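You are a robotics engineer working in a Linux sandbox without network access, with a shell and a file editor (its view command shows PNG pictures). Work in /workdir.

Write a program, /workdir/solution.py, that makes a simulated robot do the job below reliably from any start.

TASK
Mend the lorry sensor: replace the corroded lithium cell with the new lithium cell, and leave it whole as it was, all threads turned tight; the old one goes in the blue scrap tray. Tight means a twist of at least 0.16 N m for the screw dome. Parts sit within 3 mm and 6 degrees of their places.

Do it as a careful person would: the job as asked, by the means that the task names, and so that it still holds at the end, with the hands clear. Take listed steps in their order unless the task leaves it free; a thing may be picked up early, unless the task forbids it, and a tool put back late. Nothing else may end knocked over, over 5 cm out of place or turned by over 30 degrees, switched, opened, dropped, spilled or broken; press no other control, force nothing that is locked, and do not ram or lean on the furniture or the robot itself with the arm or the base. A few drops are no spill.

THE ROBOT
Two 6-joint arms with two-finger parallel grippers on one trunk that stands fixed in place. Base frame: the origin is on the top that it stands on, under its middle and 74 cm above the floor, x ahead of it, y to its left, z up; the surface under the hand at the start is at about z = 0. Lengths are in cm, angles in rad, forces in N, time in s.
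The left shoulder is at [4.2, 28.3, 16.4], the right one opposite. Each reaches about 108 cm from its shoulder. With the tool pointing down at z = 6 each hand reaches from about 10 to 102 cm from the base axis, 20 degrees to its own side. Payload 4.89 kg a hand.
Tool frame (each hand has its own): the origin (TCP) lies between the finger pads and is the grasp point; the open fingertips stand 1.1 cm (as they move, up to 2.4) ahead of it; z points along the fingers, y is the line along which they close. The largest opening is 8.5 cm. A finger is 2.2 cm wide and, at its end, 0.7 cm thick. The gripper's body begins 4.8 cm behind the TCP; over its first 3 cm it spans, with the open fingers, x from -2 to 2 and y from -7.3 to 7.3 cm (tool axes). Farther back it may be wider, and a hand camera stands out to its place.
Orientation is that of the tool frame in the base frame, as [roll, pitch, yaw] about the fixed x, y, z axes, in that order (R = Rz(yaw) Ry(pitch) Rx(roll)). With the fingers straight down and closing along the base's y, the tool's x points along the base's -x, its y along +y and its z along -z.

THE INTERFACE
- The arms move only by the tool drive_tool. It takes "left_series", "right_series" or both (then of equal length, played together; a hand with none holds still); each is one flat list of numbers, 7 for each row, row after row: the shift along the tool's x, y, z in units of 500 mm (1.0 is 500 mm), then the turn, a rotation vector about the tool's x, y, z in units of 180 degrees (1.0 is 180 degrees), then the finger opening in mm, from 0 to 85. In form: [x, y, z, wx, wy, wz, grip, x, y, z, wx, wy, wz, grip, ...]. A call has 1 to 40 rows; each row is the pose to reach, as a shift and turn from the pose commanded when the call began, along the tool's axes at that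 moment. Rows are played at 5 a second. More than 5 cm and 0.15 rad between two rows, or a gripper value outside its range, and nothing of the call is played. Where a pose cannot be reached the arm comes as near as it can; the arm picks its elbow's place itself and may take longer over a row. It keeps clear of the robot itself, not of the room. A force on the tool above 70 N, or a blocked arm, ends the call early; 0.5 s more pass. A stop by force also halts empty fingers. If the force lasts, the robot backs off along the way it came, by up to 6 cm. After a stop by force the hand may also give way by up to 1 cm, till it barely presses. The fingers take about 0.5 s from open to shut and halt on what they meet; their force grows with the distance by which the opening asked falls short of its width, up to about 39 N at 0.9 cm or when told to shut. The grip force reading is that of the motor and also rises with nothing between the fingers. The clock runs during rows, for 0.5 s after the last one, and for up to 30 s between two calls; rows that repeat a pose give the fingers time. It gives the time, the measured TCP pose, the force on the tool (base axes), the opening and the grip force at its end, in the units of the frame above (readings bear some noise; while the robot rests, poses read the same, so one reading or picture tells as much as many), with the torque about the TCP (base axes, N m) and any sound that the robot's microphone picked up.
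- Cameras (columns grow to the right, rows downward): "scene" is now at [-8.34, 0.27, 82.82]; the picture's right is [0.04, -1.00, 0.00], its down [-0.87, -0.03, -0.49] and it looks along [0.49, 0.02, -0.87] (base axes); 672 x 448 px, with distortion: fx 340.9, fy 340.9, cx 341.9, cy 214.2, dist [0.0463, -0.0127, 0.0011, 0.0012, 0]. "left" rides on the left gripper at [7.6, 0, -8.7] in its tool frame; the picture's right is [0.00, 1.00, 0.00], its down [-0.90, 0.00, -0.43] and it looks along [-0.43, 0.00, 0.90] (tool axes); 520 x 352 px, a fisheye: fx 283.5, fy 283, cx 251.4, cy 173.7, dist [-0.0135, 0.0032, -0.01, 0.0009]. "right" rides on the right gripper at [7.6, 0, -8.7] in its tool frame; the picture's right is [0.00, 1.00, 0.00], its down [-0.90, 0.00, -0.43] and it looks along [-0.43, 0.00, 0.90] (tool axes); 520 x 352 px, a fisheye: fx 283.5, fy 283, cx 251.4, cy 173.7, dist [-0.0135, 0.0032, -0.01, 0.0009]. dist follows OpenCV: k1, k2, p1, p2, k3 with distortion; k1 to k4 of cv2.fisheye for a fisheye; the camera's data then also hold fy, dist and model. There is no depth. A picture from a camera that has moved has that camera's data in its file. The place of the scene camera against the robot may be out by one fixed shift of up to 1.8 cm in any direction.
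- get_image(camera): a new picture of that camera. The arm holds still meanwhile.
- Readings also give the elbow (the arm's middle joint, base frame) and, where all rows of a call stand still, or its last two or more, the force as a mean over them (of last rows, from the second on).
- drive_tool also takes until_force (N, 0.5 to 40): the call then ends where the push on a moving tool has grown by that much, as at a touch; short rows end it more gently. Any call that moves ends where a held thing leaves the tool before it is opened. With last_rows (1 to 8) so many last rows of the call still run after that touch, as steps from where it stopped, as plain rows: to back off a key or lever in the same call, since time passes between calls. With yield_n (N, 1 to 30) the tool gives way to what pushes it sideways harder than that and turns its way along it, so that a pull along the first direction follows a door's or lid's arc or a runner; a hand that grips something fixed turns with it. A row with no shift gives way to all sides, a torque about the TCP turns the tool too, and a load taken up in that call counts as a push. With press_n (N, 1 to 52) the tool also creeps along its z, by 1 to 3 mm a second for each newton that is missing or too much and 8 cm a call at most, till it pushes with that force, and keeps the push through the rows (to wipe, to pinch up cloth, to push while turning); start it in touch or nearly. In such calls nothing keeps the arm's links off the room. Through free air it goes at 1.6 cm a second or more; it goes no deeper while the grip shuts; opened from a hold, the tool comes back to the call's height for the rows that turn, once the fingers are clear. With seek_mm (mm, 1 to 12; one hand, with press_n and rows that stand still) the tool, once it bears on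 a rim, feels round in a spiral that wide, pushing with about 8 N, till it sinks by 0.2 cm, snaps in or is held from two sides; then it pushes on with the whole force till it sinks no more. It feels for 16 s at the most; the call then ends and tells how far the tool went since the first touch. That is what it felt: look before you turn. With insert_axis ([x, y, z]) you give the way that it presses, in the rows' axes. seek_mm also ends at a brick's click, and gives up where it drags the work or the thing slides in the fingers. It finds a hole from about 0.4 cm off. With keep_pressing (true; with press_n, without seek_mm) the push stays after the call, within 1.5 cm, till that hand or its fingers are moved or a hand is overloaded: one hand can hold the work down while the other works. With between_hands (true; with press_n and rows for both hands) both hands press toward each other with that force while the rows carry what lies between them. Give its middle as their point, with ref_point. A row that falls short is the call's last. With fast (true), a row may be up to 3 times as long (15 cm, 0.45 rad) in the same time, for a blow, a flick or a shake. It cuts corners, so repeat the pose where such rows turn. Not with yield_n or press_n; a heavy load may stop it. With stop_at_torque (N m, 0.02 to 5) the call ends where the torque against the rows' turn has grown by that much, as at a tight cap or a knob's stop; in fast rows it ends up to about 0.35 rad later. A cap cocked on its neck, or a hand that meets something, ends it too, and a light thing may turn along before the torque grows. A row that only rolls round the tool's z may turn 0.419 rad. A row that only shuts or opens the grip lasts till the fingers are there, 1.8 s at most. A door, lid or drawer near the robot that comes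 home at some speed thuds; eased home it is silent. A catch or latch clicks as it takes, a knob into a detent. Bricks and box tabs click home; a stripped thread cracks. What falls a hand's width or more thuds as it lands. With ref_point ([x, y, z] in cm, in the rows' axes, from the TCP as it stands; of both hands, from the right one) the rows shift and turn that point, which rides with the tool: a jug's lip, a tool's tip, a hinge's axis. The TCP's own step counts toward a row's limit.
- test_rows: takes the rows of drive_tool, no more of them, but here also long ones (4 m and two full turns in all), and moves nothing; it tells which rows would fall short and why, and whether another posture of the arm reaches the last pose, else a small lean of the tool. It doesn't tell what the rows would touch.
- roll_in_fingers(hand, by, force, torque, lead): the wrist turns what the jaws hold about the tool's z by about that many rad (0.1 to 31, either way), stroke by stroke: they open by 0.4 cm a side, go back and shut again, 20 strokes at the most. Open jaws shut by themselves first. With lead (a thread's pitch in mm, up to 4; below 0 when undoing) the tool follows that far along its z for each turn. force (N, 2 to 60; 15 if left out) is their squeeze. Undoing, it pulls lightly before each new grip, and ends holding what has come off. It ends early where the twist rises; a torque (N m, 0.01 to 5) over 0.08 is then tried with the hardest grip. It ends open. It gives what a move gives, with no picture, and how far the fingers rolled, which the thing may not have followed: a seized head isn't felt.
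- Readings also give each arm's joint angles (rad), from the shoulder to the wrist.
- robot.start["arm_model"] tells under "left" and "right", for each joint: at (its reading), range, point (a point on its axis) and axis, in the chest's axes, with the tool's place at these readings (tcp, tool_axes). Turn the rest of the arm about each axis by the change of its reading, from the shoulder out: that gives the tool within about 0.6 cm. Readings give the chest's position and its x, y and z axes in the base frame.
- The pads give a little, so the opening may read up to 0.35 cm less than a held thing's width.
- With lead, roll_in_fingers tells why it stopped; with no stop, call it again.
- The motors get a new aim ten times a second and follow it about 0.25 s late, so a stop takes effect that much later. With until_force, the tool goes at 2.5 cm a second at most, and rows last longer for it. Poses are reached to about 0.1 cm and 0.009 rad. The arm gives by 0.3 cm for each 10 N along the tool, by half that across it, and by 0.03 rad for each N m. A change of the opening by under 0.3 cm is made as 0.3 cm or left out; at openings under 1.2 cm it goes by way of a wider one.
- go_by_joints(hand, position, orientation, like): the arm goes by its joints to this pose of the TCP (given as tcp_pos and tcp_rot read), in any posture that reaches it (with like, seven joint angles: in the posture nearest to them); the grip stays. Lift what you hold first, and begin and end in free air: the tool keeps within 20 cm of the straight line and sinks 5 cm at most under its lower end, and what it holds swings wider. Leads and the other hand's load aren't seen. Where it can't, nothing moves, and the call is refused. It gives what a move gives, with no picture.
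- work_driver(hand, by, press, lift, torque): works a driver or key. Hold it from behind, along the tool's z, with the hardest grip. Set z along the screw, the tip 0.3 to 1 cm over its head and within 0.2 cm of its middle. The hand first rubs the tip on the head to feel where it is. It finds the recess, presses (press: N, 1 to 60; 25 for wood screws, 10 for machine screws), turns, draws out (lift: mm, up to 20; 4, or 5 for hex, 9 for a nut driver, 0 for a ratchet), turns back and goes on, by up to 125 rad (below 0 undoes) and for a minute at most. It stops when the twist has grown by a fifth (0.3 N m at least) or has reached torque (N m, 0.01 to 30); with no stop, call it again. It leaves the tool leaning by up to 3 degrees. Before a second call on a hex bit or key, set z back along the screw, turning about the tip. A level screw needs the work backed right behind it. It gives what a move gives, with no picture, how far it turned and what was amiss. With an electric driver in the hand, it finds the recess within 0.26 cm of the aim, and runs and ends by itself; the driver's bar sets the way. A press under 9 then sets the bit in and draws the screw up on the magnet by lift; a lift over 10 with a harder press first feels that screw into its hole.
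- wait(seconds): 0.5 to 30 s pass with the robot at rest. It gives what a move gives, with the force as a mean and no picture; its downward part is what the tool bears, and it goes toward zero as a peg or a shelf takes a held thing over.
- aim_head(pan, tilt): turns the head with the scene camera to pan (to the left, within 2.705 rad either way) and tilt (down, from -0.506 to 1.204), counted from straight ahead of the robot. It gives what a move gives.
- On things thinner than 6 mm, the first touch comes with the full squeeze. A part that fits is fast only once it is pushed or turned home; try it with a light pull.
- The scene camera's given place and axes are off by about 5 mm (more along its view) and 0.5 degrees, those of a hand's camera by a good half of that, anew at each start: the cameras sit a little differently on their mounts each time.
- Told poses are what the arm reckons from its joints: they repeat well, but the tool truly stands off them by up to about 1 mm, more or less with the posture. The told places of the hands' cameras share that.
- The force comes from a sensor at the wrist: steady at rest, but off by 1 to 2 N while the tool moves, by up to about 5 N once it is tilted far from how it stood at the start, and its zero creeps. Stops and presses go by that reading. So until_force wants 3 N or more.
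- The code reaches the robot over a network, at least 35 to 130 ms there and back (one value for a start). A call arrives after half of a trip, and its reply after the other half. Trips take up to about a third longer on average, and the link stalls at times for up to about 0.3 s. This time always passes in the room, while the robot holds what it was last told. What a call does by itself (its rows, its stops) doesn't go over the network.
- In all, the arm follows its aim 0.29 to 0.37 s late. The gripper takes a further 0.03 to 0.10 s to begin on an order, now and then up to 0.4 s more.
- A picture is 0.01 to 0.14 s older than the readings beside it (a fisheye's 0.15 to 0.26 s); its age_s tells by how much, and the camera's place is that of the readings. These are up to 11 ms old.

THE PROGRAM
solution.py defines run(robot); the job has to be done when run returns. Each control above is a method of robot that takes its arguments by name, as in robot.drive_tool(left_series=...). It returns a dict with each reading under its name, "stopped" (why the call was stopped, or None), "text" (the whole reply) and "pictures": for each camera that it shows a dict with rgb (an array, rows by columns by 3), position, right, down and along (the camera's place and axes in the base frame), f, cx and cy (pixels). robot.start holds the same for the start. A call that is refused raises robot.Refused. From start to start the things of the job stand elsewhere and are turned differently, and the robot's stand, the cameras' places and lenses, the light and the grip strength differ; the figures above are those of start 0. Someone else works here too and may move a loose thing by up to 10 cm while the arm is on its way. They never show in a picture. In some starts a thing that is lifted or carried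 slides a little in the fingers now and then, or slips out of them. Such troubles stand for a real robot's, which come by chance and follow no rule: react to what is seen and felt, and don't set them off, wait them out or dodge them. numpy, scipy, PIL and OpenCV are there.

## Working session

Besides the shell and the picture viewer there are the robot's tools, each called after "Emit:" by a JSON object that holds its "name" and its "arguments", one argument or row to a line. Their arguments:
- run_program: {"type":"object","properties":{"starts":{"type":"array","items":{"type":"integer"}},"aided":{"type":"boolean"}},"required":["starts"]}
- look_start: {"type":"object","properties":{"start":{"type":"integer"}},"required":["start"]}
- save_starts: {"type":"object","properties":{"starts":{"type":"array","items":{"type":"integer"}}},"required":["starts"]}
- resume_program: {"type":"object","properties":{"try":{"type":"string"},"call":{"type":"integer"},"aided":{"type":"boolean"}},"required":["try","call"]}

Start 0 reads:
t: 0.0
left_tcp_pos: [59.24, 21.34, 30.08]
left_tcp_rot: [-3.142, 0.0, -3.142]
left_wrist_force: [0.0, 0.0, 0.0]
left_moment: [0.0, 0.0, 0.0]
left_opening: 8.51
left_grip_force: 0.1
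left_joint angles: [0.134, 0.155, 0.0, 1.52, 1.676, 1.571, 0.134]
left_elbow: [12.4, 40.4, 58.41]
right_tcp_pos: [53.64, -31.31, 35.27]
right_tcp_rot: [3.14, 0.0, 3.14]
right_wrist_force: [0.0, 0.0, 0.0]
right_moment: [0.0, 0.0, 0.0]
right_opening: 8.51
right_grip_force: 0.1
right_joint angles: [-0.059, -0.052, 0.0, 1.607, 1.553, 1.569, -0.058]
right_elbow: [3.79, -41.19, 58.79]
chest position: [-0.0, 0.01, 16.38]
chest axes: [[1.0, 0.0004, 0.0], [-0.0004, 1.0, 0.0], [0.0, 0.0, 1.0]]
head pan, tilt: [0.035, 1.056]
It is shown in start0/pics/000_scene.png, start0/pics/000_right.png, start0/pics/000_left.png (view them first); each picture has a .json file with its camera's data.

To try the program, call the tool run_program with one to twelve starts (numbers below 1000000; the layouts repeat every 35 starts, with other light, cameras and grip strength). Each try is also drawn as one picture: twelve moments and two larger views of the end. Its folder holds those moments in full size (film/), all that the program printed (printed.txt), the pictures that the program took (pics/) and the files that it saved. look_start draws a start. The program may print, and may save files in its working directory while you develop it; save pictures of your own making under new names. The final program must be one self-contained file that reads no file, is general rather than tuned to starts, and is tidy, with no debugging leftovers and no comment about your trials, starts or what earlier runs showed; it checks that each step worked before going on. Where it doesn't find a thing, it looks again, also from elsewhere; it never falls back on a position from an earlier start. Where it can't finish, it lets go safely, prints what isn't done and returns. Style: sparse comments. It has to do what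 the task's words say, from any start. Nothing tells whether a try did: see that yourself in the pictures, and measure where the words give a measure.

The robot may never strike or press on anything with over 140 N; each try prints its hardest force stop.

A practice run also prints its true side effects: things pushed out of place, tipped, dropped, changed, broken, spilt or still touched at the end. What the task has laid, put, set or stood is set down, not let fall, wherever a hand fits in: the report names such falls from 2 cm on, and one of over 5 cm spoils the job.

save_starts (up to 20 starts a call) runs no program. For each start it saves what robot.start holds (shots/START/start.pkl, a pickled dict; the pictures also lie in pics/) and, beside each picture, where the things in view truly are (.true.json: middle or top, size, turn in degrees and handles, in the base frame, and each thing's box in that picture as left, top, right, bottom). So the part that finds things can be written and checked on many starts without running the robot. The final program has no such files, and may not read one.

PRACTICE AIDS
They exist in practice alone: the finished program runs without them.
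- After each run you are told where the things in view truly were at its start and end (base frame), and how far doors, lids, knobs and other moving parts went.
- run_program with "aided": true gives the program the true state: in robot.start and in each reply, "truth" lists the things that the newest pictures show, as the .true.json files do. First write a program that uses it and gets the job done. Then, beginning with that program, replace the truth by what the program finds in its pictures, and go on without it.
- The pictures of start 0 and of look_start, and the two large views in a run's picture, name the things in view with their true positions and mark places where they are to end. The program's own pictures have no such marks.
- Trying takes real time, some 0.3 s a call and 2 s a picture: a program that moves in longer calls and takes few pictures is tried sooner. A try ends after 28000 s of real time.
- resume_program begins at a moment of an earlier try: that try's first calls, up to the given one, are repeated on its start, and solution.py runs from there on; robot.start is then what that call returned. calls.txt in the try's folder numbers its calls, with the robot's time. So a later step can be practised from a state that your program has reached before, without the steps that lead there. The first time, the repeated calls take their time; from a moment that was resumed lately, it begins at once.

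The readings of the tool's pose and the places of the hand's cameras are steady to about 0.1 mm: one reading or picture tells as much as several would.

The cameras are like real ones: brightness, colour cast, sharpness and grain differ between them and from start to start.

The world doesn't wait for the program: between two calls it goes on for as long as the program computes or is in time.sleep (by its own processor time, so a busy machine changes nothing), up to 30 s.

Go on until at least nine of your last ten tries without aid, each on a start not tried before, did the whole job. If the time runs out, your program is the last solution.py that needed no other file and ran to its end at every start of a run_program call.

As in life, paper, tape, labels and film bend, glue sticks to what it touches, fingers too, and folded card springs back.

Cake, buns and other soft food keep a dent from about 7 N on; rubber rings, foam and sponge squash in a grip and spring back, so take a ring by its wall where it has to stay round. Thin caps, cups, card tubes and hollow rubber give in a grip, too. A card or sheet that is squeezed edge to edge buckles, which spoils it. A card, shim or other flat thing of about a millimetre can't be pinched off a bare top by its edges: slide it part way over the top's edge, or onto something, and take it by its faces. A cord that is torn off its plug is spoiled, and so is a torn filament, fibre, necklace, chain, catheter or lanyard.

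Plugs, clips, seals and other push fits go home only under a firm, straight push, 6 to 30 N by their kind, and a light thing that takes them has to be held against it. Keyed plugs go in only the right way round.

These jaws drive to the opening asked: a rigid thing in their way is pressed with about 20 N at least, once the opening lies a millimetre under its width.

```bash
cd /workdir; ls -laR . | head -50; cat start0/pics/*.json; nproc; python3 -c "import sys,cv2,scipy,numpy;print(sys.version,cv2.__version__,scipy.__version__,numpy.__version__)"
```

```text
.:
total 16
drwxr-xr-x  4 agent agent 4096 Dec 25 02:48 .
drwxr-xr-x 22 root  root  4096 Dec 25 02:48 ..
drwxr-xr-x  2 agent agent 4096 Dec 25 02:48 pics
drwxr-xr-x  3 agent agent 4096 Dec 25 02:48 start0

./pics:
total 8
drwxr-xr-x 2 agent agent 4096 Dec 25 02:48 .
drwxr-xr-x 4 agent agent 4096 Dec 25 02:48 ..

./start0:
total 12
drwxr-xr-x 3 agent agent 4096 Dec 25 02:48 .
drwxr-xr-x 4 agent agent 4096 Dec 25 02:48 ..
drwxr-xr-x 2 agent agent 4096 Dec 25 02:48 pics

./start0/pics:
total 836
drwxr-xr-x 2 agent agent   4096 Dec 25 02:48 .
drwxr-xr-x 3 agent agent   4096 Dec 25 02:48 ..
-rw-r--r-- 1 agent agent    268 Jan  1  1970 000_left.json
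-rw-r--r-- 1 agent agent 276741 Jan  1  1970 000_left.png
-rw-r--r-- 1 agent agent    269 Jan  1  1970 000_right.json
-rw-r--r-- 1 agent agent 192169 Jan  1  1970 000_right.png
-rw-r--r-- 1 agent agent    271 Jan  1  1970 000_scene.json
-rw-r--r-- 1 agent agent 361991 Jan  1  1970 000_scene.png
{"position": [51.6, 21.36, 38.78], "right": [0.0008, 1.0, -0.0013], "down": [0.9029, -0.0001, 0.4298], "along": [0.4298, -0.0015, -0.9029], "f": 283.5, "cx": 251.4, "cy": 173.7, "fy": 283.0, "dist": [-0.0135, 0.0032, -0.01, 0.0009], "model": "fisheye", "age_s": 0.188}{"position": [45.98, -31.43, 43.94], "right": [0.0028, 1.0, 0.0007], "down": [0.9031, -0.0028, 0.4294], "along": [0.4294, -0.0006, -0.9031], "f": 283.5, "cx": 251.4, "cy": 173.7, "fy": 283.0, "dist": [-0.0135, 0.0032, -0.01, 0.0009], "model": "fisheye", "age_s": 0.156}{"position": [-8.34, 0.27, 82.82], "right": [0.036, -0.9994, 0.0], "down": [-0.8699, -0.0313, -0.4922], "along": [0.4919, 0.0177, -0.8705], "f": 340.9, "cx": 341.9, "cy": 214.2, "fy": 340.9, "dist": [0.0463, -0.0127, 0.0011, 0.0012, 0], "model": "radial", "age_s": 0.115}2
3.13.15 (main, Aug  5 2026, 12:25:43) [GCC 15.3.0] 4.12.0 1.16.1 2.3.5
```

View /workdir/start0/pics/000_scene.png

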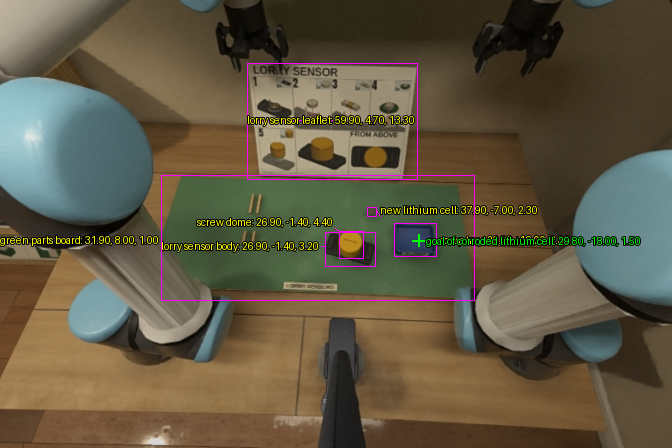

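View /workdir/start0/pics/000_left.png

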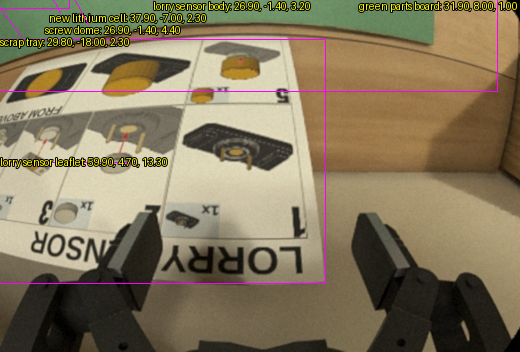

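View /workdir/start0/pics/000_right.png

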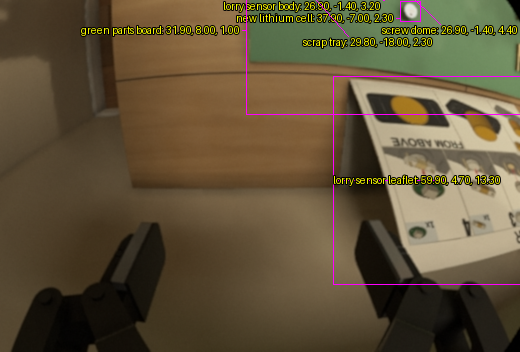

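Emit:
{"name": "save_starts", "arguments": {
  "starts": [0,1,2,3,4,5,6,7,8,9,10,11,12,13,14,15,16,17,18,19]
}}

```text
shots/0: start.pkl, pics/000_scene.true.json, pics/000_right.true.json, pics/000_left.true.json
shots/1: start.pkl, pics/000_scene.true.json, pics/000_right.true.json, pics/000_left.true.json
shots/2: start.pkl, pics/000_scene.true.json, pics/000_right.true.json, pics/000_left.true.json
shots/3: start.pkl, pics/000_scene.true.json, pics/000_right.true.json, pics/000_left.true.json
shots/4: start.pkl, pics/000_scene.true.json, pics/000_right.true.json, pics/000_left.true.json
shots/5: start.pkl, pics/000_scene.true.json, pics/000_right.true.json, pics/000_left.true.json
shots/6: start.pkl, pics/000_scene.true.json, pics/000_right.true.json, pics/000_left.true.json
shots/7: start.pkl, pics/000_scene.true.json, pics/000_right.true.json, pics/000_left.true.json
shots/8: start.pkl, pics/000_scene.true.json, pics/000_right.true.json, pics/000_left.true.json
shots/9: start.pkl, pics/000_scene.true.json, pics/000_right.true.json, pics/000_left.true.json
shots/10: start.pkl, pics/000_scene.true.json, pics/000_right.true.json, pics/000_left.true.json
shots/11: start.pkl, pics/000_scene.true.json, pics/000_right.true.json, pics/000_left.true.json
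shots/12: start.pkl, pics/000_scene.true.json, pics/000_right.true.json, pics/000_left.true.json
shots/13: start.pkl, pics/000_scene.true.json, pics/000_right.true.json, pics/000_left.true.json
shots/14: start.pkl, pics/000_scene.true.json, pics/000_right.true.json, pics/000_left.true.json
shots/15: start.pkl, pics/000_scene.true.json, pics/000_right.true.json, pics/000_left.true.json
shots/16: start.pkl, pics/000_scene.true.json, pics/000_right.true.json, pics/000_left.true.json
shots/17: start.pkl, pics/000_scene.true.json, pics/000_right.true.json, pics/000_left.true.json
shots/18: start.pkl, pics/000_scene.true.json, pics/000_right.true.json, pics/000_left.true.json
shots/19: start.pkl, pics/000_scene.true.json, pics/000_right.true.json, pics/000_left.true.json
```

```bash
cd /workdir; ls shots/0 shots/0/pics; cat shots/0/pics/000_scene.true.json; echo; python3 -c "
import pickle
d=pickle.load(open('shots/0/start.pkl','rb'))
for k,v in d.items():
    if k=='pictures':
        for c,p in v.items(): print(c,{a:(b if a!='rgb' else b.shape) for a,b in p.items()})
    else: print(k,':',v)
"
```

```text
shots/0:
pics
start.pkl

shots/0/pics:
000_left.json
000_left.png
000_left.true.json
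000_right.json
000_right.png
000_right.true.json
000_scene.json
000_scene.png
000_scene.true.json
{"time_s": 0.0, "things": [{"name": "lorry sensor body", "centre": [26.9, -1.4, 3.2], "size": [12.4, 5.8, 4.2], "yaw": -105.0, "tilt": 0, "foot_top_z": [1.1, 5.3], "box": [325, 232, 375, 266]}, {"name": "new lithium cell", "centre": [37.9, -7.0, 2.3], "size": [2.4, 2.4, 0.8], "yaw": -90.0, "tilt": 0, "foot_top_z": [1.9, 2.7], "box": [367, 207, 376, 216]}, {"name": "screw dome", "centre": [26.9, -1.4, 4.4], "size": [5.8, 5.8, 4.1], "yaw": -105.0, "tilt": 0, "foot_top_z": [2.3, 6.4], "box": [339, 231, 363, 258]}, {"name": "blue scrap tray", "top": [29.8, -18.0, 1.5], "size": [9.0, 7.0], "yaw": -90.0}, {"name": "lorry sensor leaflet", "centre": [59.9, 4.7, 13.3], "size": [42.0, 19.3, 26.5], "yaw": -90.0, "tilt": 0, "foot_top_z": [0.0, 26.5], "box": [247, 63, 417, 179]}, {"name": "green parts board", "centre": [31.9, 8.0, 1.0], "size": [80.0, 33.0, 1.9], "yaw": -90.0, "tilt": 0, "foot_top_z": [0.0, 1.9], "box": [161, 175, 474, 300]}, {"name": "scrap tray", "centre": [29.8, -18.0, 2.3], "size": [10.0, 8.0, 2.4], "yaw": -90.0, "tilt": 0, "foot_top_z": [1.1, 3.5], "box": [394, 223, 436, 256]}]}
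stopped : None
text : t: 0.0
left_tcp_pos: [59.24, 21.34, 30.08]
left_tcp_rot: [-3.142, 0.0, -3.142]
left_wrist_force: [0.0, 0.0, 0.0]
left_moment: [0.0, 0.0, 0.0]
left_opening: 8.51
left_grip_force: 0.1
left_joint angles: [0.134, 0.155, 0.0, 1.52, 1.676, 1.571, 0.134]
left_elbow: [12.4, 40.4, 58.41]
right_tcp_pos: [53.64, -31.31, 35.27]
right_tcp_rot: [3.14, 0.0, 3.14]
right_wrist_force: [0.0, 0.0, 0.0]
right_moment: [0.0, 0.0, 0.0]
right_opening: 8.51
right_grip_force: 0.1
right_joint angles: [-0.059, -0.052, 0.0, 1.607, 1.553, 1.569, -0.058]
right_elbow: [3.79, -41.19, 58.79]
chest position: [-0.0, 0.01, 16.38]
chest axes: [[1.0, 0.0004, 0.0], [-0.0004, 1.0, 0.0], [0.0, 0.0, 1.0]]
head pan, tilt: [0.035, 1.056]
t : 0.0
left_tcp_pos : [59.24, 21.34, 30.08]
left_tcp_rot : [-3.142, 0.0, -3.142]
left_wrist_force : [0.0, 0.0, 0.0]
left_moment : [0.0, 0.0, 0.0]
left_opening : 8.51
left_grip_force : 0.1
left_joint angles : [0.134, 0.155, 0.0, 1.52, 1.676, 1.571, 0.134]
left_elbow : [12.4, 40.4, 58.41]
right_tcp_pos : [53.64, -31.31, 35.27]
right_tcp_rot : [3.14, 0.0, 3.14]
right_wrist_force : [0.0, 0.0, 0.0]
right_moment : [0.0, 0.0, 0.0]
right_opening : 8.51
right_grip_force : 0.1
right_joint angles : [-0.059, -0.052, 0.0, 1.607, 1.553, 1.569, -0.058]
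right_elbow : [3.79, -41.19, 58.79]
chest position : [-0.0, 0.01, 16.38]
chest axes : [[1.0, 0.0004, 0.0], [-0.0004, 1.0, 0.0], [0.0, 0.0, 1.0]]
head pan, tilt : [0.035, 1.056]
scene {'position': array([-8.34,  0.27, 82.82]), 'right': array([ 0.036 , -0.9994,  0.    ]), 'down': array([-0.8699, -0.0313, -0.4922]), 'along': array([ 0.4919,  0.0177, -0.8705]), 'f': 340.9, 'cx': 341.9, 'cy': 214.2, 'fy': 340.9, 'dist': array([ 0.0463, -0.0127,  0.0011,  0.0012,  0.    ]), 'model': 'radial', 'age_s': 0.115, 'rgb': (448, 672, 3)}
right {'position': array([ 45.98, -31.43,  43.94]), 'right': array([2.8e-03, 1.0e+00, 7.0e-04]), 'down': array([ 0.9031, -0.0028,  0.4294]), 'along': array([ 4.294e-01, -6.000e-04, -9.031e-01]), 'f': 283.5, 'cx': 251.4, 'cy': 173.7, 'fy': 283.0, 'dist': array([-0.0135,  0.0032, -0.01  ,  0.0009]), 'model': 'fisheye', 'age_s': 0.156, 'rgb': (352, 520, 3)}
left {'position': array([51.6 , 21.36, 38.78]), 'right': array([ 8.0e-04,  1.0e+00, -1.3e-03]), 'down': array([ 9.029e-01, -1.000e-04,  4.298e-01]), 'along': array([ 0.4298, -0.0015, -0.9029]), 'f': 283.5, 'cx': 251.4, 'cy': 173.7, 'fy': 283.0, 'dist': array([-0.0135,  0.0032, -0.01  ,  0.0009]), 'model': 'fisheye', 'age_s': 0.188, 'rgb': (352, 520, 3)}
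arm_model : {'left': {'at': [0.13352, 0.15481, 0.0, 1.52105, 1.67587, 1.5708, 0.13369], 'range': [[-2.96706, 2.96706], [-1.65806, 1.95477], [0.0, 0.0], [0.03491, 2.86234], [-1.15192, 4.76475], [-2.96706, 2.96706], [-3.05433, 3.05433]], 'point': [[6.0, 42.0, 0.0], [4.16, 28.32, 0.0], [4.16, 28.32, 0.0], [12.4, 40.43, 42.0], [51.04, 35.24, 37.88], [49.35, 22.66, 37.88], [59.26, 21.32, 27.88]], 'axis': [[0.0, 0.0, -1.0], [0.1332, 0.9911, 0.0], [0.0, 0.0, 0.0], [0.1332, 0.9911, 0.0], [-0.1332, -0.9911, 0.0], [0.9911, -0.1332, -0.0001], [0.0001, 0.0, 1.0]], 'slides': [False, False, False, False, False, False, False], 'tcp': [59.26, 21.32, 13.68], 'tool_axes': [[-1.0, -0.0001, 0.0001], [-0.0001, 1.0, 0.0], [-0.0001, 0.0, -1.0]]}, 'right': {'at': [-0.05882, -0.05271, 0.0, 1.60692, 1.55317, 1.56888, -0.05707], 'range': [[-2.96706, 2.96706], [-1.65806, 1.95477], [0.0, 0.0], [0.03491, 2.86234], [-1.15192, 4.76475], [-2.96706, 2.96706], [-3.05433, 3.05433]], 'point': [[6.0, -42.0, 0.0], [6.81, -28.22, 0.0], [6.81, -28.22, 0.0], [3.8, -41.17, 42.44], [42.93, -43.48, 43.1], [43.68, -30.8, 43.1], [53.65, -31.37, 33.09]], 'axis': [[0.0, 0.0, 1.0], [0.0588, 0.9983, 0.0], [0.0, 0.0, 0.0], [0.0588, 0.9983, 0.0], [-0.0588, -0.9983, 0.0], [-0.9983, 0.0588, 0.0009], [-0.0008, 0.002, -1.0]], 'slides': [False, False, False, False, False, False, False], 'tcp': [53.64, -31.34, 18.89], 'tool_axes': [[-1.0, 0.0018, 0.0008], [0.0018, 1.0, 0.002], [-0.0008, 0.002, -1.0]]}}
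```

Emit:
{"name": "save_starts", "arguments": {
  "starts": [20,21,22,23,24,25,26,27,28,29,30,31,32,33,34]
}}

```text
shots/20: start.pkl, pics/000_scene.true.json, pics/000_right.true.json, pics/000_left.true.json
shots/21: start.pkl, pics/000_scene.true.json, pics/000_right.true.json, pics/000_left.true.json
shots/22: start.pkl, pics/000_scene.true.json, pics/000_right.true.json, pics/000_left.true.json
shots/23: start.pkl, pics/000_scene.true.json, pics/000_right.true.json, pics/000_left.true.json
shots/24: start.pkl, pics/000_scene.true.json, pics/000_right.true.json, pics/000_left.true.json
shots/25: start.pkl, pics/000_scene.true.json, pics/000_right.true.json, pics/000_left.true.json
shots/26: start.pkl, pics/000_scene.true.json, pics/000_right.true.json, pics/000_left.true.json
shots/27: start.pkl, pics/000_scene.true.json, pics/000_right.true.json, pics/000_left.true.json
shots/28: start.pkl, pics/000_scene.true.json, pics/000_right.true.json, pics/000_left.true.json
shots/29: start.pkl, pics/000_scene.true.json, pics/000_right.true.json, pics/000_left.true.json
shots/30: start.pkl, pics/000_scene.true.json, pics/000_right.true.json, pics/000_left.true.json
shots/31: start.pkl, pics/000_scene.true.json, pics/000_right.true.json, pics/000_left.true.json
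shots/32: start.pkl, pics/000_scene.true.json, pics/000_right.true.json, pics/000_left.true.json
shots/33: start.pkl, pics/000_scene.true.json, pics/000_right.true.json, pics/000_left.true.json
shots/34: start.pkl, pics/000_scene.true.json, pics/000_right.true.json, pics/000_left.true.json
```

```bash
cd /workdir; python3 -c "
import pickle,json
for s in range(35):
    d=pickle.load(open(f'shots/{s}/start.pkl','rb'))
    t=json.load(open(f'shots/{s}/pics/000_scene.true.json'))
    print(s,d['left_tcp_pos'],d['right_tcp_pos'],d['chest position'],d['head pan, tilt'],d['pictures']['scene']['position'])
    for th in t['things']:
        if th['name'] in('blue scrap tray',):continue
        print('    ',th['name'][:14],th.get('centre'),th['size'],th['yaw'],th.get('foot_top_z'),end=';')
    print()
" | cut -c1-700 | head -40
python3 -c "
import pickle,numpy as np,cv2
ims=[pickle.load(open(f'/workdir/shots/{s}/start.pkl','rb'))['pictures']['scene']['rgb'] for s in range(12)]
m=np.vstack([np.hstack(ims[i*3:i*3+3]) for i in range(4)])
cv2.imwrite('/tmp/m.png',m[...,::-1])
"
```

```text
0 [59.24, 21.34, 30.08] [53.64, -31.31, 35.27] [-0.0, 0.01, 16.38] [0.035, 1.056] [-8.34  0.27 82.82]
     lorry sensor b [26.9, -1.4, 3.2] [12.4, 5.8, 4.2] -105.0 [1.1, 5.3];     new lithium ce [37.9, -7.0, 2.3] [2.4, 2.4, 0.8] -90.0 [1.9, 2.7];     screw dome [26.9, -1.4, 4.4] [5.8, 5.8, 4.1] -105.0 [2.3, 6.4];     lorry sensor l [59.9, 4.7, 13.3] [42.0, 19.3, 26.5] -90.0 [0.0, 26.5];     green parts bo [31.9, 8.0, 1.0] [80.0, 33.0, 1.9] -90.0 [0.0, 1.9];     scrap tray [29.8, -18.0, 2.3] [10.0, 8.0, 2.4] -90.0 [1.1, 3.5];
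1 [49.56, 26.26, 28.49] [52.02, -21.0, 28.73] [-0.01, -0.02, 16.4] [-0.447, 1.121] [-9.59 -3.06 82.34]
     lorry sensor b [38.8, 8.1, 3.2] [12.4, 5.8, 4.2] -129.0 [1.1, 5.3];     new lithium ce [36.9, -4.1, 2.3] [2.4, 2.4, 0.8] -89.0 [1.9, 2.7];     screw dome [38.8, 8.1, 4.4] [5.8, 5.8, 4.1] -129.0 [2.3, 6.4];     lorry sensor l [59.8, 9.0, 13.3] [42.0, 19.3, 26.5] -90.0 [0.0, 26.5];     scrap tray [29.1, -15.2, 2.3] [10.0, 8.0, 2.4] -89.0 [1.1, 3.5];     green parts bo [30.7, 10.8, 1.0] [80.0, 33.0, 1.9] -89.0 [0.0, 1.9];
2 [50.36, 24.76, 25.86] [53.49, -17.01, 27.76] [-0.01, -0.02, 16.39] [0.229, 1.026] [-8.28  1.79 83.06]
     lorry sensor b [37.2, 7.7, 3.2] [12.4, 5.8, 4.2] -47.0 [1.1, 5.3];     new lithium ce [39.0, -6.0, 2.3] [2.4, 2.4, 0.8] -90.0 [1.9, 2.7];     screw dome [37.2, 7.7, 4.4] [5.8, 5.8, 4.1] -47.0 [2.3, 6.4];     lorry sensor l [59.8, 9.0, 13.3] [42.0, 19.3, 26.5] -90.0 [0.0, 26.5];     green parts bo [33.0, 9.0, 1.0] [80.0, 33.0, 1.9] -90.0 [0.0, 1.9];     scrap tray [29.3, -5.7, 2.3] [10.0, 8.0, 2.4] -99.0 [1.1, 3.5];
3 [64.08, 26.46, 26.08] [61.13, -33.82, 33.25] [0.01, -0.0, 16.4] [-0.082, 1.094] [-8.69 -0.6  82.53]
     lorry sensor b [30.5, 3.2, 3.2] [12.4, 5.8, 4.2] -105.0 [1.1, 5.3];     new lithium ce [39.0, -16.0, 2.3] [2.4, 2.4, 0.8] -90.0 [1.9, 2.7];     screw dome [30.5, 3.2, 4.4] [5.8, 5.8, 4.1] -105.0 [2.3, 6.4];     lorry sensor l [59.8, -1.0, 13.3] [42.0, 19.3, 26.5] -90.0 [0.0, 26.5];     scrap tray [31.0, -27.0, 2.3] [10.0, 8.0, 2.4] -90.0 [1.1, 3.5];
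4 [47.87, 29.3, 30.91] [55.61, -7.44, 35.96] [0.02, -0.01, 16.4] [-0.052, 1.103] [-8.75 -0.37 82.46]
     lorry sensor b [37.7, 13.2, 3.2] [12.4, 5.8, 4.2] -103.0 [1.1, 5.3];     new lithium ce [39.0, -6.0, 2.3] [2.4, 2.4, 0.8] -90.0 [1.9, 2.7];     screw dome [37.7, 13.2, 4.4] [5.8, 5.8, 4.1] -103.0 [2.3, 6.4];     lorry sensor l [60.0, 8.5, 13.3] [42.0, 19.3, 26.5] -90.0 [0.0, 26.5];     green parts bo [33.0, 9.0, 1.0] [80.0, 33.0, 1.9] -90.0 [0.0, 1.9];     scrap tray [29.2, -1.2, 2.3] [10.0, 8.0, 2.4] 151.0 [1.1, 3.5];
5 [54.86, 24.2, 32.5] [51.32, -22.62, 35.22] [-0.0, -0.02, 16.39] [-0.29, 1.091] [-8.94 -2.1  82.56]
     lorry sensor b [36.7, 6.8, 3.2] [12.4, 5.8, 4.2] -134.0 [1.1, 5.3];     new lithium ce [39.0, -11.0, 2.3] [2.4, 2.4, 0.8] -90.0 [1.9, 2.7];     screw dome [36.7, 6.8, 4.4] [5.8, 5.8, 4.1] -134.0 [2.3, 6.4];     lorry sensor l [59.8, 4.0, 13.3] [42.0, 19.3, 26.5] -90.0 [0.0, 26.5];     scrap tray [31.0, -22.0, 2.3] [10.0, 8.0, 2.4] -90.0 [1.1, 3.5];     green parts bo [33.0, 4.0, 1.0] [80.0, 33.0, 1.9] -90.0 [0.0, 1.9];
6 [58.87, 29.4, 26.09] [53.82, -15.97, 35.36] [0.01, 0.0, 16.4] [-0.058, 1.127] [-8.97 -0.4  82.3 ]
     lorry sensor b [25.6, 9.0, 3.2] [12.4, 5.8, 4.2] -71.0 [1.1, 5.3];     new lithium ce [37.7, -6.9, 2.3] [2.4, 2.4, 0.8] -89.0 [1.9, 2.7];     screw dome [25.6, 9.0, 4.4] [5.8, 5.8, 4.1] -71.0 [2.3, 6.4];     lorry sensor l [59.8, 9.0, 13.3] [42.0, 19.3, 26.5] -90.0 [0.0, 26.5];     scrap tray [29.9, -18.1, 2.3] [10.0, 8.0, 2.4] -89.0 [1.1, 3.5];     green parts bo [31.5, 8.0, 1.0] [80.0, 33.0, 1.9] -89.0 [0.0, 1.9];
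7 [57.35, 18.47, 35.37] [58.02, -33.8, 28.14] [0.0, -0.01, 16.39] [-0.204, 1.134] [-9.16 -1.42 82.26]
     lorry sensor b [26.4, 1.7, 3.2] [12.4, 5.8, 4.2] -91.0 [1.1, 5.3];     new lithium ce [37.0, -3.6, 2.3] [2.4, 2.4, 0.8] -89.0 [1.9, 2.7];     screw dome [26.4, 1.7, 4.4] [5.8, 5.8, 4.1] -91.0 [2.3, 6.4];     lorry sensor l [59.5, 16.1, 13.3] [42.0, 19.3, 26.5] -89.0 [0.0, 26.5];     scrap tray [29.2, -14.7, 2.3] [10.0, 8.0, 2.4] -89.0 [1.1, 3.5];     green parts bo [30.8, 11.3, 1.0] [80.0, 33.0, 1.9] -89.0 [0.0, 1.9];
8 [55.3, 29.52, 29.07] [53.74, -16.14, 36.05] [-0.0, 0.0, 16.39] [-0.03, 1.061] [-8.37 -0.22 82.78]
     lorry sensor b [40.1, 11.3, 3.2] [12.4, 5.8, 4.2] -90.0 [1.1, 5.3];     new lithium ce [37.0, -4.1, 2.3] [2.4, 2.4, 0.8] -90.0 [1.9, 2.7];     screw dome [40.1, 11.3, 4.4] [5.8, 5.8, 4.1] -90.0 [2.3, 6.4];     lorry sensor l [59.8, 9.0, 13.3] [42.0, 19.3, 26.5] -90.0 [0.0, 26.5];     green parts bo [30.9, 10.9, 1.0] [80.0, 33.0, 1.9] -90.0 [0.0, 1.9];     scrap tray [29.1, -15.1, 2.3] [10.0, 8.0, 2.4] -90.0 [1.1, 3.5];
9 [56.74, 35.51, 25.74] [54.39, -13.7, 35.72] [0.02, -0.02, 16.4] [0.028, 1.063] [-8.4   0.21 82.76]
     lorry sensor b [40.2, 8.1, 3.2] [12.4, 5.8, 4.2] -74.0 [1.1, 5.3];     new lithium ce [37.2, -3.8, 2.3] [2.4, 2.4, 0.8] -90.0 [1.9, 2.7];     screw dome [40.2, 8.1, 4.4] [5.8, 5.8, 4.1] -74.0 [2.3, 6.4];     lorry sensor l [59.3, 9.3, 13.3] [42.0, 19.3, 26.5] -90.0 [0.0, 26.5];     scrap tray [29.3, -14.8, 2.3] [10.0, 8.0, 2.4] -90.0 [1.1, 3.5];     green parts bo [31.1, 11.2, 1.0] [80.0, 33.0, 1.9] -90.0 [0.0, 1.9];
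10 [51.69, 21.93, 26.05] [57.83, -22.23, 26.14] [0.03, 0.01, 16.38] [-0.302, 0.993] [-8.19 -2.43 83.32]
     lorry sensor b [42.3, 5.4, 3.2] [12.4, 5.8, 4.2] -114.0 [1.1, 5.3];     new lithium ce [39.0, -6.0, 2.3] [2.4, 2.4, 0.8] -90.0 [1.9, 2.7];     screw dome [42.3, 5.4, 4.4] [5.8, 5.8, 4.1] -114.0 [2.3, 6.4];     lorry sensor l [59.8, 9.0, 13.3] [42.0, 19.3, 26.5] -90.0 [0.0, 26.5];     green parts bo [33.0, 9.0, 1.0] [80.0, 33.0, 1.9] -90.0 [0.0, 1.9];     scrap tray [29.4, -0.5, 2.3] [10.0, 8.0, 2.4] 150.0 [1.1, 3.5];
11 [58.72, 20.81, 32.19] [61.43, -33.14, 28.06] [-0.01, -0.01, 16.41] [-0.318, 1.061] [-8.76 -2.38 82.78]
     lorry sensor b [25.2, 2.2, 3.2] [12.4, 5.8, 4.2] -49.0 [1.1, 5.3];     new lithium ce [37.5, -3.1, 2.3] [2.4, 2.4, 0.8] -91.0 [1.9, 2.7];     screw dome [25.2, 2.2, 4.4] [5.8, 5.8, 4.1] -49.0 [2.3, 6.4];     lorry sensor l [59.8, 9.0, 13.3] [42.0, 19.3, 26.5] -90.0 [0.0, 26.5];     green parts bo [31.8, 12.1, 1.0] [80.0, 33.0, 1.9] -91.0 [0.0, 1.9];
12 [56.66, 27.4, 35.49] [55.56, -23.1, 28.71] [0.01, -0.0, 16.4] [-0.175, 1.079] [-8.64 -1.3  82.65]
     lorry sensor b [40.4, 8.3, 3.2] [12.4, 5.8, 4.2] -95.0 [1.1, 5.3];     new lithium ce [37.7, -5.0, 2.3] [2.4, 2.4, 0.8] -90.0 [1.9, 2.7];     screw dome [40.4, 8.3, 4.4] [5.8, 5.8, 4.1] -95.0 [2.3, 6.4];     lorry sensor l [59.8, 9.0, 13.3] [42.0, 19.3, 26.5] -90.0 [0.0, 26.5];     scrap tray [29.8, -16.1, 2.3] [10.0, 8.0, 2.4] -90.0 [1.1, 3.5];
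13 [56.18, 38.81, 25.29] [46.54, -9.48, 35.79] [0.0, -0.0, 16.39] [-0.047, 1.021] [-8.05 -0.37 83.09]
     lorry sensor b [26.6, 10.4, 3.2] [12.4, 5.8, 4.2] -96.0 [1.1, 5.3];     new lithium ce [39.0, -6.0, 2.3] [2.4, 2.4, 0.8] -90.0 [1.9, 2.7];     screw dome [26.6, 10.4, 4.4] [5.8, 5.8, 4.1] -96.0 [2.3, 6.4];     lorry sensor l [59.8, 9.0, 13.3] [42.0, 19.3, 26.5] -90.0 [0.0, 26.5];     scrap tray [29.1, -4.9, 2.3] [10.0, 8.0, 2.4] -118.0 [1.1, 3.5];     green parts bo [33.0, 9.0, 1.0] [80.0, 33.0, 1.9] -90.0 [0.0, 1.9];
14 [51.76, 21.67, 35.37] [49.5, -26.44, 34.61] [0.0, 0.01, 16.39] [-0.01, 1.094] [-8.660e+00 -8.000e-02  8.254e+01]
     lorry sensor b [35.0, 3.2, 3.2] [12.4, 5.8, 4.2] -139.0 [1.1, 5.3];     new lithium ce [37.6, -10.8, 2.3] [2.4, 2.4, 0.8] -90.0 [1.9, 2.7];     screw dome [35.0, 3.2, 4.4] [5.8, 5.8, 4.1] -139.0 [2.3, 6.4];     lorry sensor l [59.6, 11.2, 13.3] [42.0, 19.3, 26.5] -90.0 [0.0, 26.5];     scrap tray [29.7, -21.9, 2.3] [10.0, 8.0, 2.4] -90.0 [1.1, 3.5];     green parts bo [31.6, 4.1, 1.0] [80.0, 33.0, 1.9] -90.0 [0.0, 1.9];
15 [59.6, 16.81, 30.63] [52.12, -35.95, 26.29] [-0.01, -0.01, 16.38] [-0.216, 1.063] [-8.56 -1.63 82.78]
     lorry sensor b [37.2, -1.6, 3.2] [12.4, 5.8, 4.2] -84.0 [1.1, 5.3];     new lithium ce [39.0, -11.0, 2.3] [2.4, 2.4, 0.8] -90.0 [1.9, 2.7];     screw dome [37.2, -1.6, 4.4] [5.8, 5.8, 4.1] -84.0 [2.3, 6.4];     lorry sensor l [59.8, 4.0, 13.3] [42.0, 19.3, 26.5] -90.0 [0.0, 26.5];     scrap tray [31.0, -22.0, 2.3] [10.0, 8.0, 2.4] -90.0 [1.1, 3.5];     green parts bo [33.0, 4.0, 1.0] [80.0, 33.0, 1.9] -90.0 [0.0, 1.9];
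16 [57.41, 29.75, 31.92] [54.26, -27.1, 32.74] [-0.01, 0.01, 16.39] [-0.002, 1.131] [-8.980e+00 -2.000e-02  8.228e+01]
     lorry sensor b [24.3, 5.8, 3.2] [12.4, 5.8, 4.2] -56.0 [1.1, 5.3];     new lithium ce [38.1, -8.8, 2.3] [2.4, 2.4, 0.8] -89.0 [1.9, 2.7];     screw dome [24.3, 5.8, 4.4] [5.8, 5.8, 4.1] -56.0 [2.3, 6.4];     lorry sensor l [59.8, 9.0, 13.3] [42.0, 19.3, 26.5] -90.0 [0.0, 26.5];     scrap tray [30.3, -19.9, 2.3] [10.0, 8.0, 2.4] -89.0 [1.1, 3.5];
17 [55.18, 26.03, 27.26] [57.75, -23.75, 30.08] [-0.02, -0.02, 16.41] [-0.03, 1.122] [-8.91 -0.22 82.34]
     lorry sensor b [26.7, 2.4, 3.2] [12.4, 5.8, 4.2] -70.0 [1.1, 5.3];     new lithium ce [37.9, -5.3, 2.3] [2.4, 2.4, 0.8] -89.0 [1.9, 2.7];     screw dome [26.7, 2.4, 4.4] [5.8, 5.8, 4.1] -70.0 [2.3, 6.4];     lorry sensor l [59.8, 9.0, 13.3] [42.0, 19.3, 26.5] -90.0 [0.0, 26.5];     green parts bo [31.7, 9.7, 1.0] [80.0, 33.0, 1.9] -89.0 [0.0, 1.9];     scrap tray [30.0, -16.3, 2.3] [10.0, 8.0, 2.4] -89.0 [1.1, 3.5];
18 [46.11, 31.96, 32.42] [54.91, -11.34, 31.06] [0.0, -0.01, 16.41] [-0.115, 1.105] [-8.8  -0.83 82.47]
     lorry sensor b [32.7, 11.4, 3.2] [12.4, 5.8, 4.2] -130.0 [1.1, 5.3];     new lithium ce [37.1, -8.8, 2.3] [2.4, 2.4, 0.8] -89.0 [1.9, 2.7];     screw dome [32.7, 11.4, 4.4] [5.8, 5.8, 4.1] -130.0 [2.3, 6.4];     lorry sensor l [59.6, 10.3, 13.3] [42.0, 19.3, 26.5] -90.0 [0.0, 26.5];     scrap tray [29.4, -20.0, 2.3] [10.0, 8.0, 2.4] -89.0 [1.1, 3.5];     green parts bo [30.8, 6.1, 1.0] [80.0, 33.0, 1.9] -89.0 [0.0, 1.9];
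19 [55.51, 7.87, 26.94] [48.5, -36.94, 29.51] [-0.0, -0.0, 16.42] [-0.164, 1.044] [-8.34 -1.27 82.91]
     lorry sensor b [25.3, -4.1, 3.2] [12.4, 5.8, 4.2] -112.0 [1.1, 5.3];     new lithium ce [37.2, -11.0, 2.3] [2.4, 2.4, 0.8] -90.0 [1.9, 2.7];     screw dome [25.3, -4.1, 4.4] [5.8, 5.8, 4.1] -112.0 [2.3, 6.4];     lorry sensor l [59.9, 11.2, 13.3] [42.0, 19.3, 26.5] -91.0 [0.0, 26.5];     green parts bo [31.2, 4.0, 1.0] [80.0, 33.0, 1.9] -90.0 [0.0, 1.9];     scrap tray [29.3, -22.0, 2.3] [10.0, 8.0, 2.4] -90.0 [1.1, 3.5];
```

View /tmp/m.png

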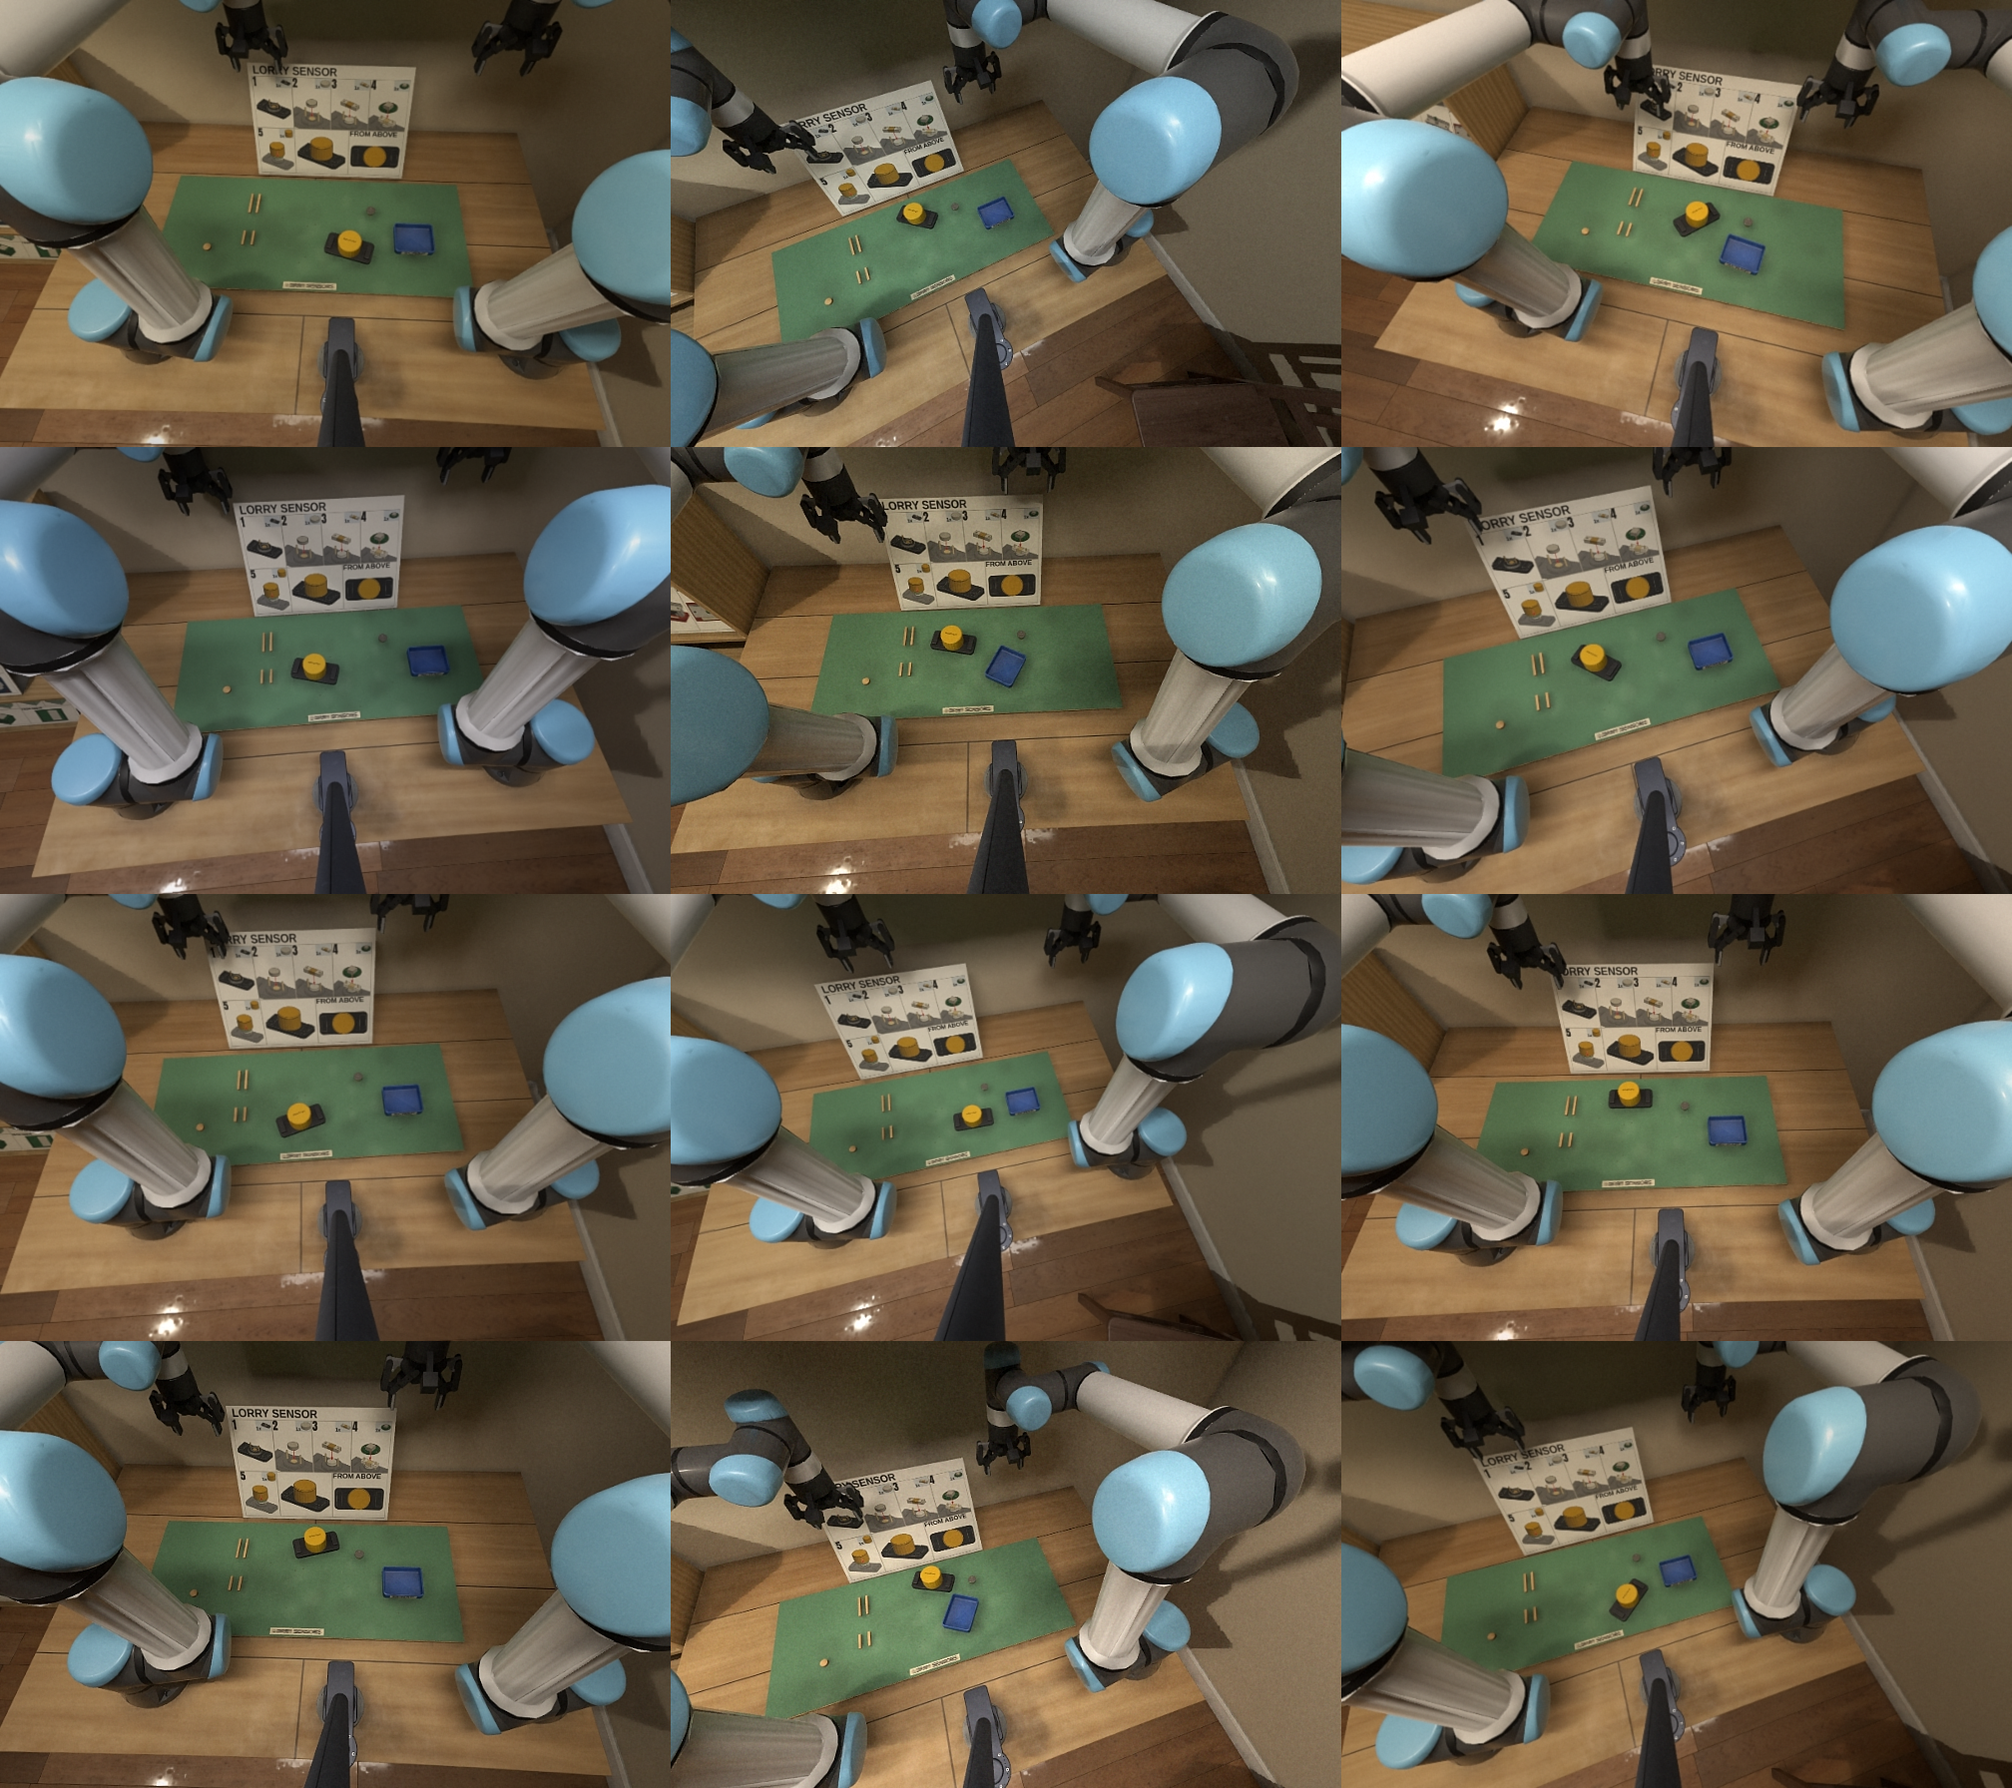

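```bash
mkdir -p /workdir/dev; cd /workdir; cat > dev/base.py <<'EOF'
import numpy as np, cv2
from scipy.spatial.transform import Rotation as Rot

def down(yaw=0.0, pitch=0.0):
    return (Rot.from_euler('z', yaw) * Rot.from_euler('y', pitch) * Rot.from_euler('y', np.pi)).as_matrix()

class Bot:
    def __init__(s, robot):
        s.r = robot; s.last = robot.start
        s.grip = {h: min(85, robot.start[h + '_opening'] * 10) for h in ('left', 'right')}
        s.n = 0
    def pose(s, h):
        return np.array(s.last[h + '_tcp_pos'], float), Rot.from_euler('xyz', s.last[h + '_tcp_rot']).as_matrix()
    def call(s, name, **kw):
        s.last = getattr(s.r, name)(**kw)
        return s.last
    def move(s, h, p=None, R=None, grip=None, step=4.0, astep=0.13, hold=0, **kw):
        while True:
            p0, R0 = s.pose(h)
            p = p0 if p is None else np.array(p, float)
            R = R0 if R is None else R
            g = s.grip[h] if grip is None else grip
            d = R0.T @ (p - p0); w = Rot.from_matrix(R0.T @ R).as_rotvec()
            n = max(1, int(np.ceil(np.linalg.norm(d) / step)), int(np.ceil(np.linalg.norm(w) / astep)))
            m = min(n, 40 - hold)
            rows = []
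            for i in list(range(1, m + 1)) + [m] * hold:
                rows += list(d * i / n / 50) + list(w * i / n / np.pi) + [g]
            s.grip[h] = g
            s.call('drive_tool', **{h + '_series': [float(x) for x in rows]}, **kw)
            if m == n or s.last['stopped']:
                return s.last
    def show(s, h, tag=''):
        l = s.last
        print(tag, 't', l['t'], l[h + '_tcp_pos'], l[h + '_tcp_rot'], 'F', l[h + '_wrist_force'], 'M', l[h + '_moment'], 'op', l[h + '_opening'], l[h + '_grip_force'], 'stop', l['stopped'])
        extra = [x for x in l['text'].split('\n') if not x.startswith(('left_', 'right_', 'chest', 'head', 't:'))]
        if extra: print('    ', extra)
    def pic(s, cam):
        r = s.r.get_image(camera=cam)
        return r['pictures'][cam]
EOF
cat > dev/e1.py <<'EOF'
def run(robot):
    b = Bot(robot)
    T = {t['name']: t for t in robot.start['truth']['things']} if isinstance(robot.start['truth'], dict) else {t['name']: t for t in robot.start['truth']}
    print(T)
    c = np.array(T['screw dome']['centre']); n = np.array(T['new lithium cell']['centre']); L = np.array(T['lorry sensor leaflet']['centre'])
    b.move('right', [35, -20, 30], down())
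    b.move('left', [35, 30, 30], down())
    b.show('right')
    b.move('right', [c[0], c[1], 11], down()); b.show('right'); b.pic('right')
    print(b.last.keys(), [k for k in b.last.get('pictures', {})])
    b.move('right', [n[0], n[1], 11], down())
    b.move('right', [n[0], n[1], 6], down()); b.pic('right')
    b.move('right', [n[0], n[1], 22], down())
    for dy in (12, 0, -12):
        b.move('right', [47, L[1] + dy - 0, 24], down(0, -0.5)); b.show('right'); b.pic('right')
    b.move('right', [35, -20, 30], down())
    B = np.array(T['green parts board']['centre'])
    for p in ([B[0] + 8, B[1] + 17, 7], [B[0] - 3, B[1] + 17, 7], [B[0] - 4, B[1] + 28, 7]):
        b.move('left', p, down()); b.show('left'); b.pic('left')
EOF
cat dev/base.py dev/e1.py > solution.py
```

```text
(no output)
```

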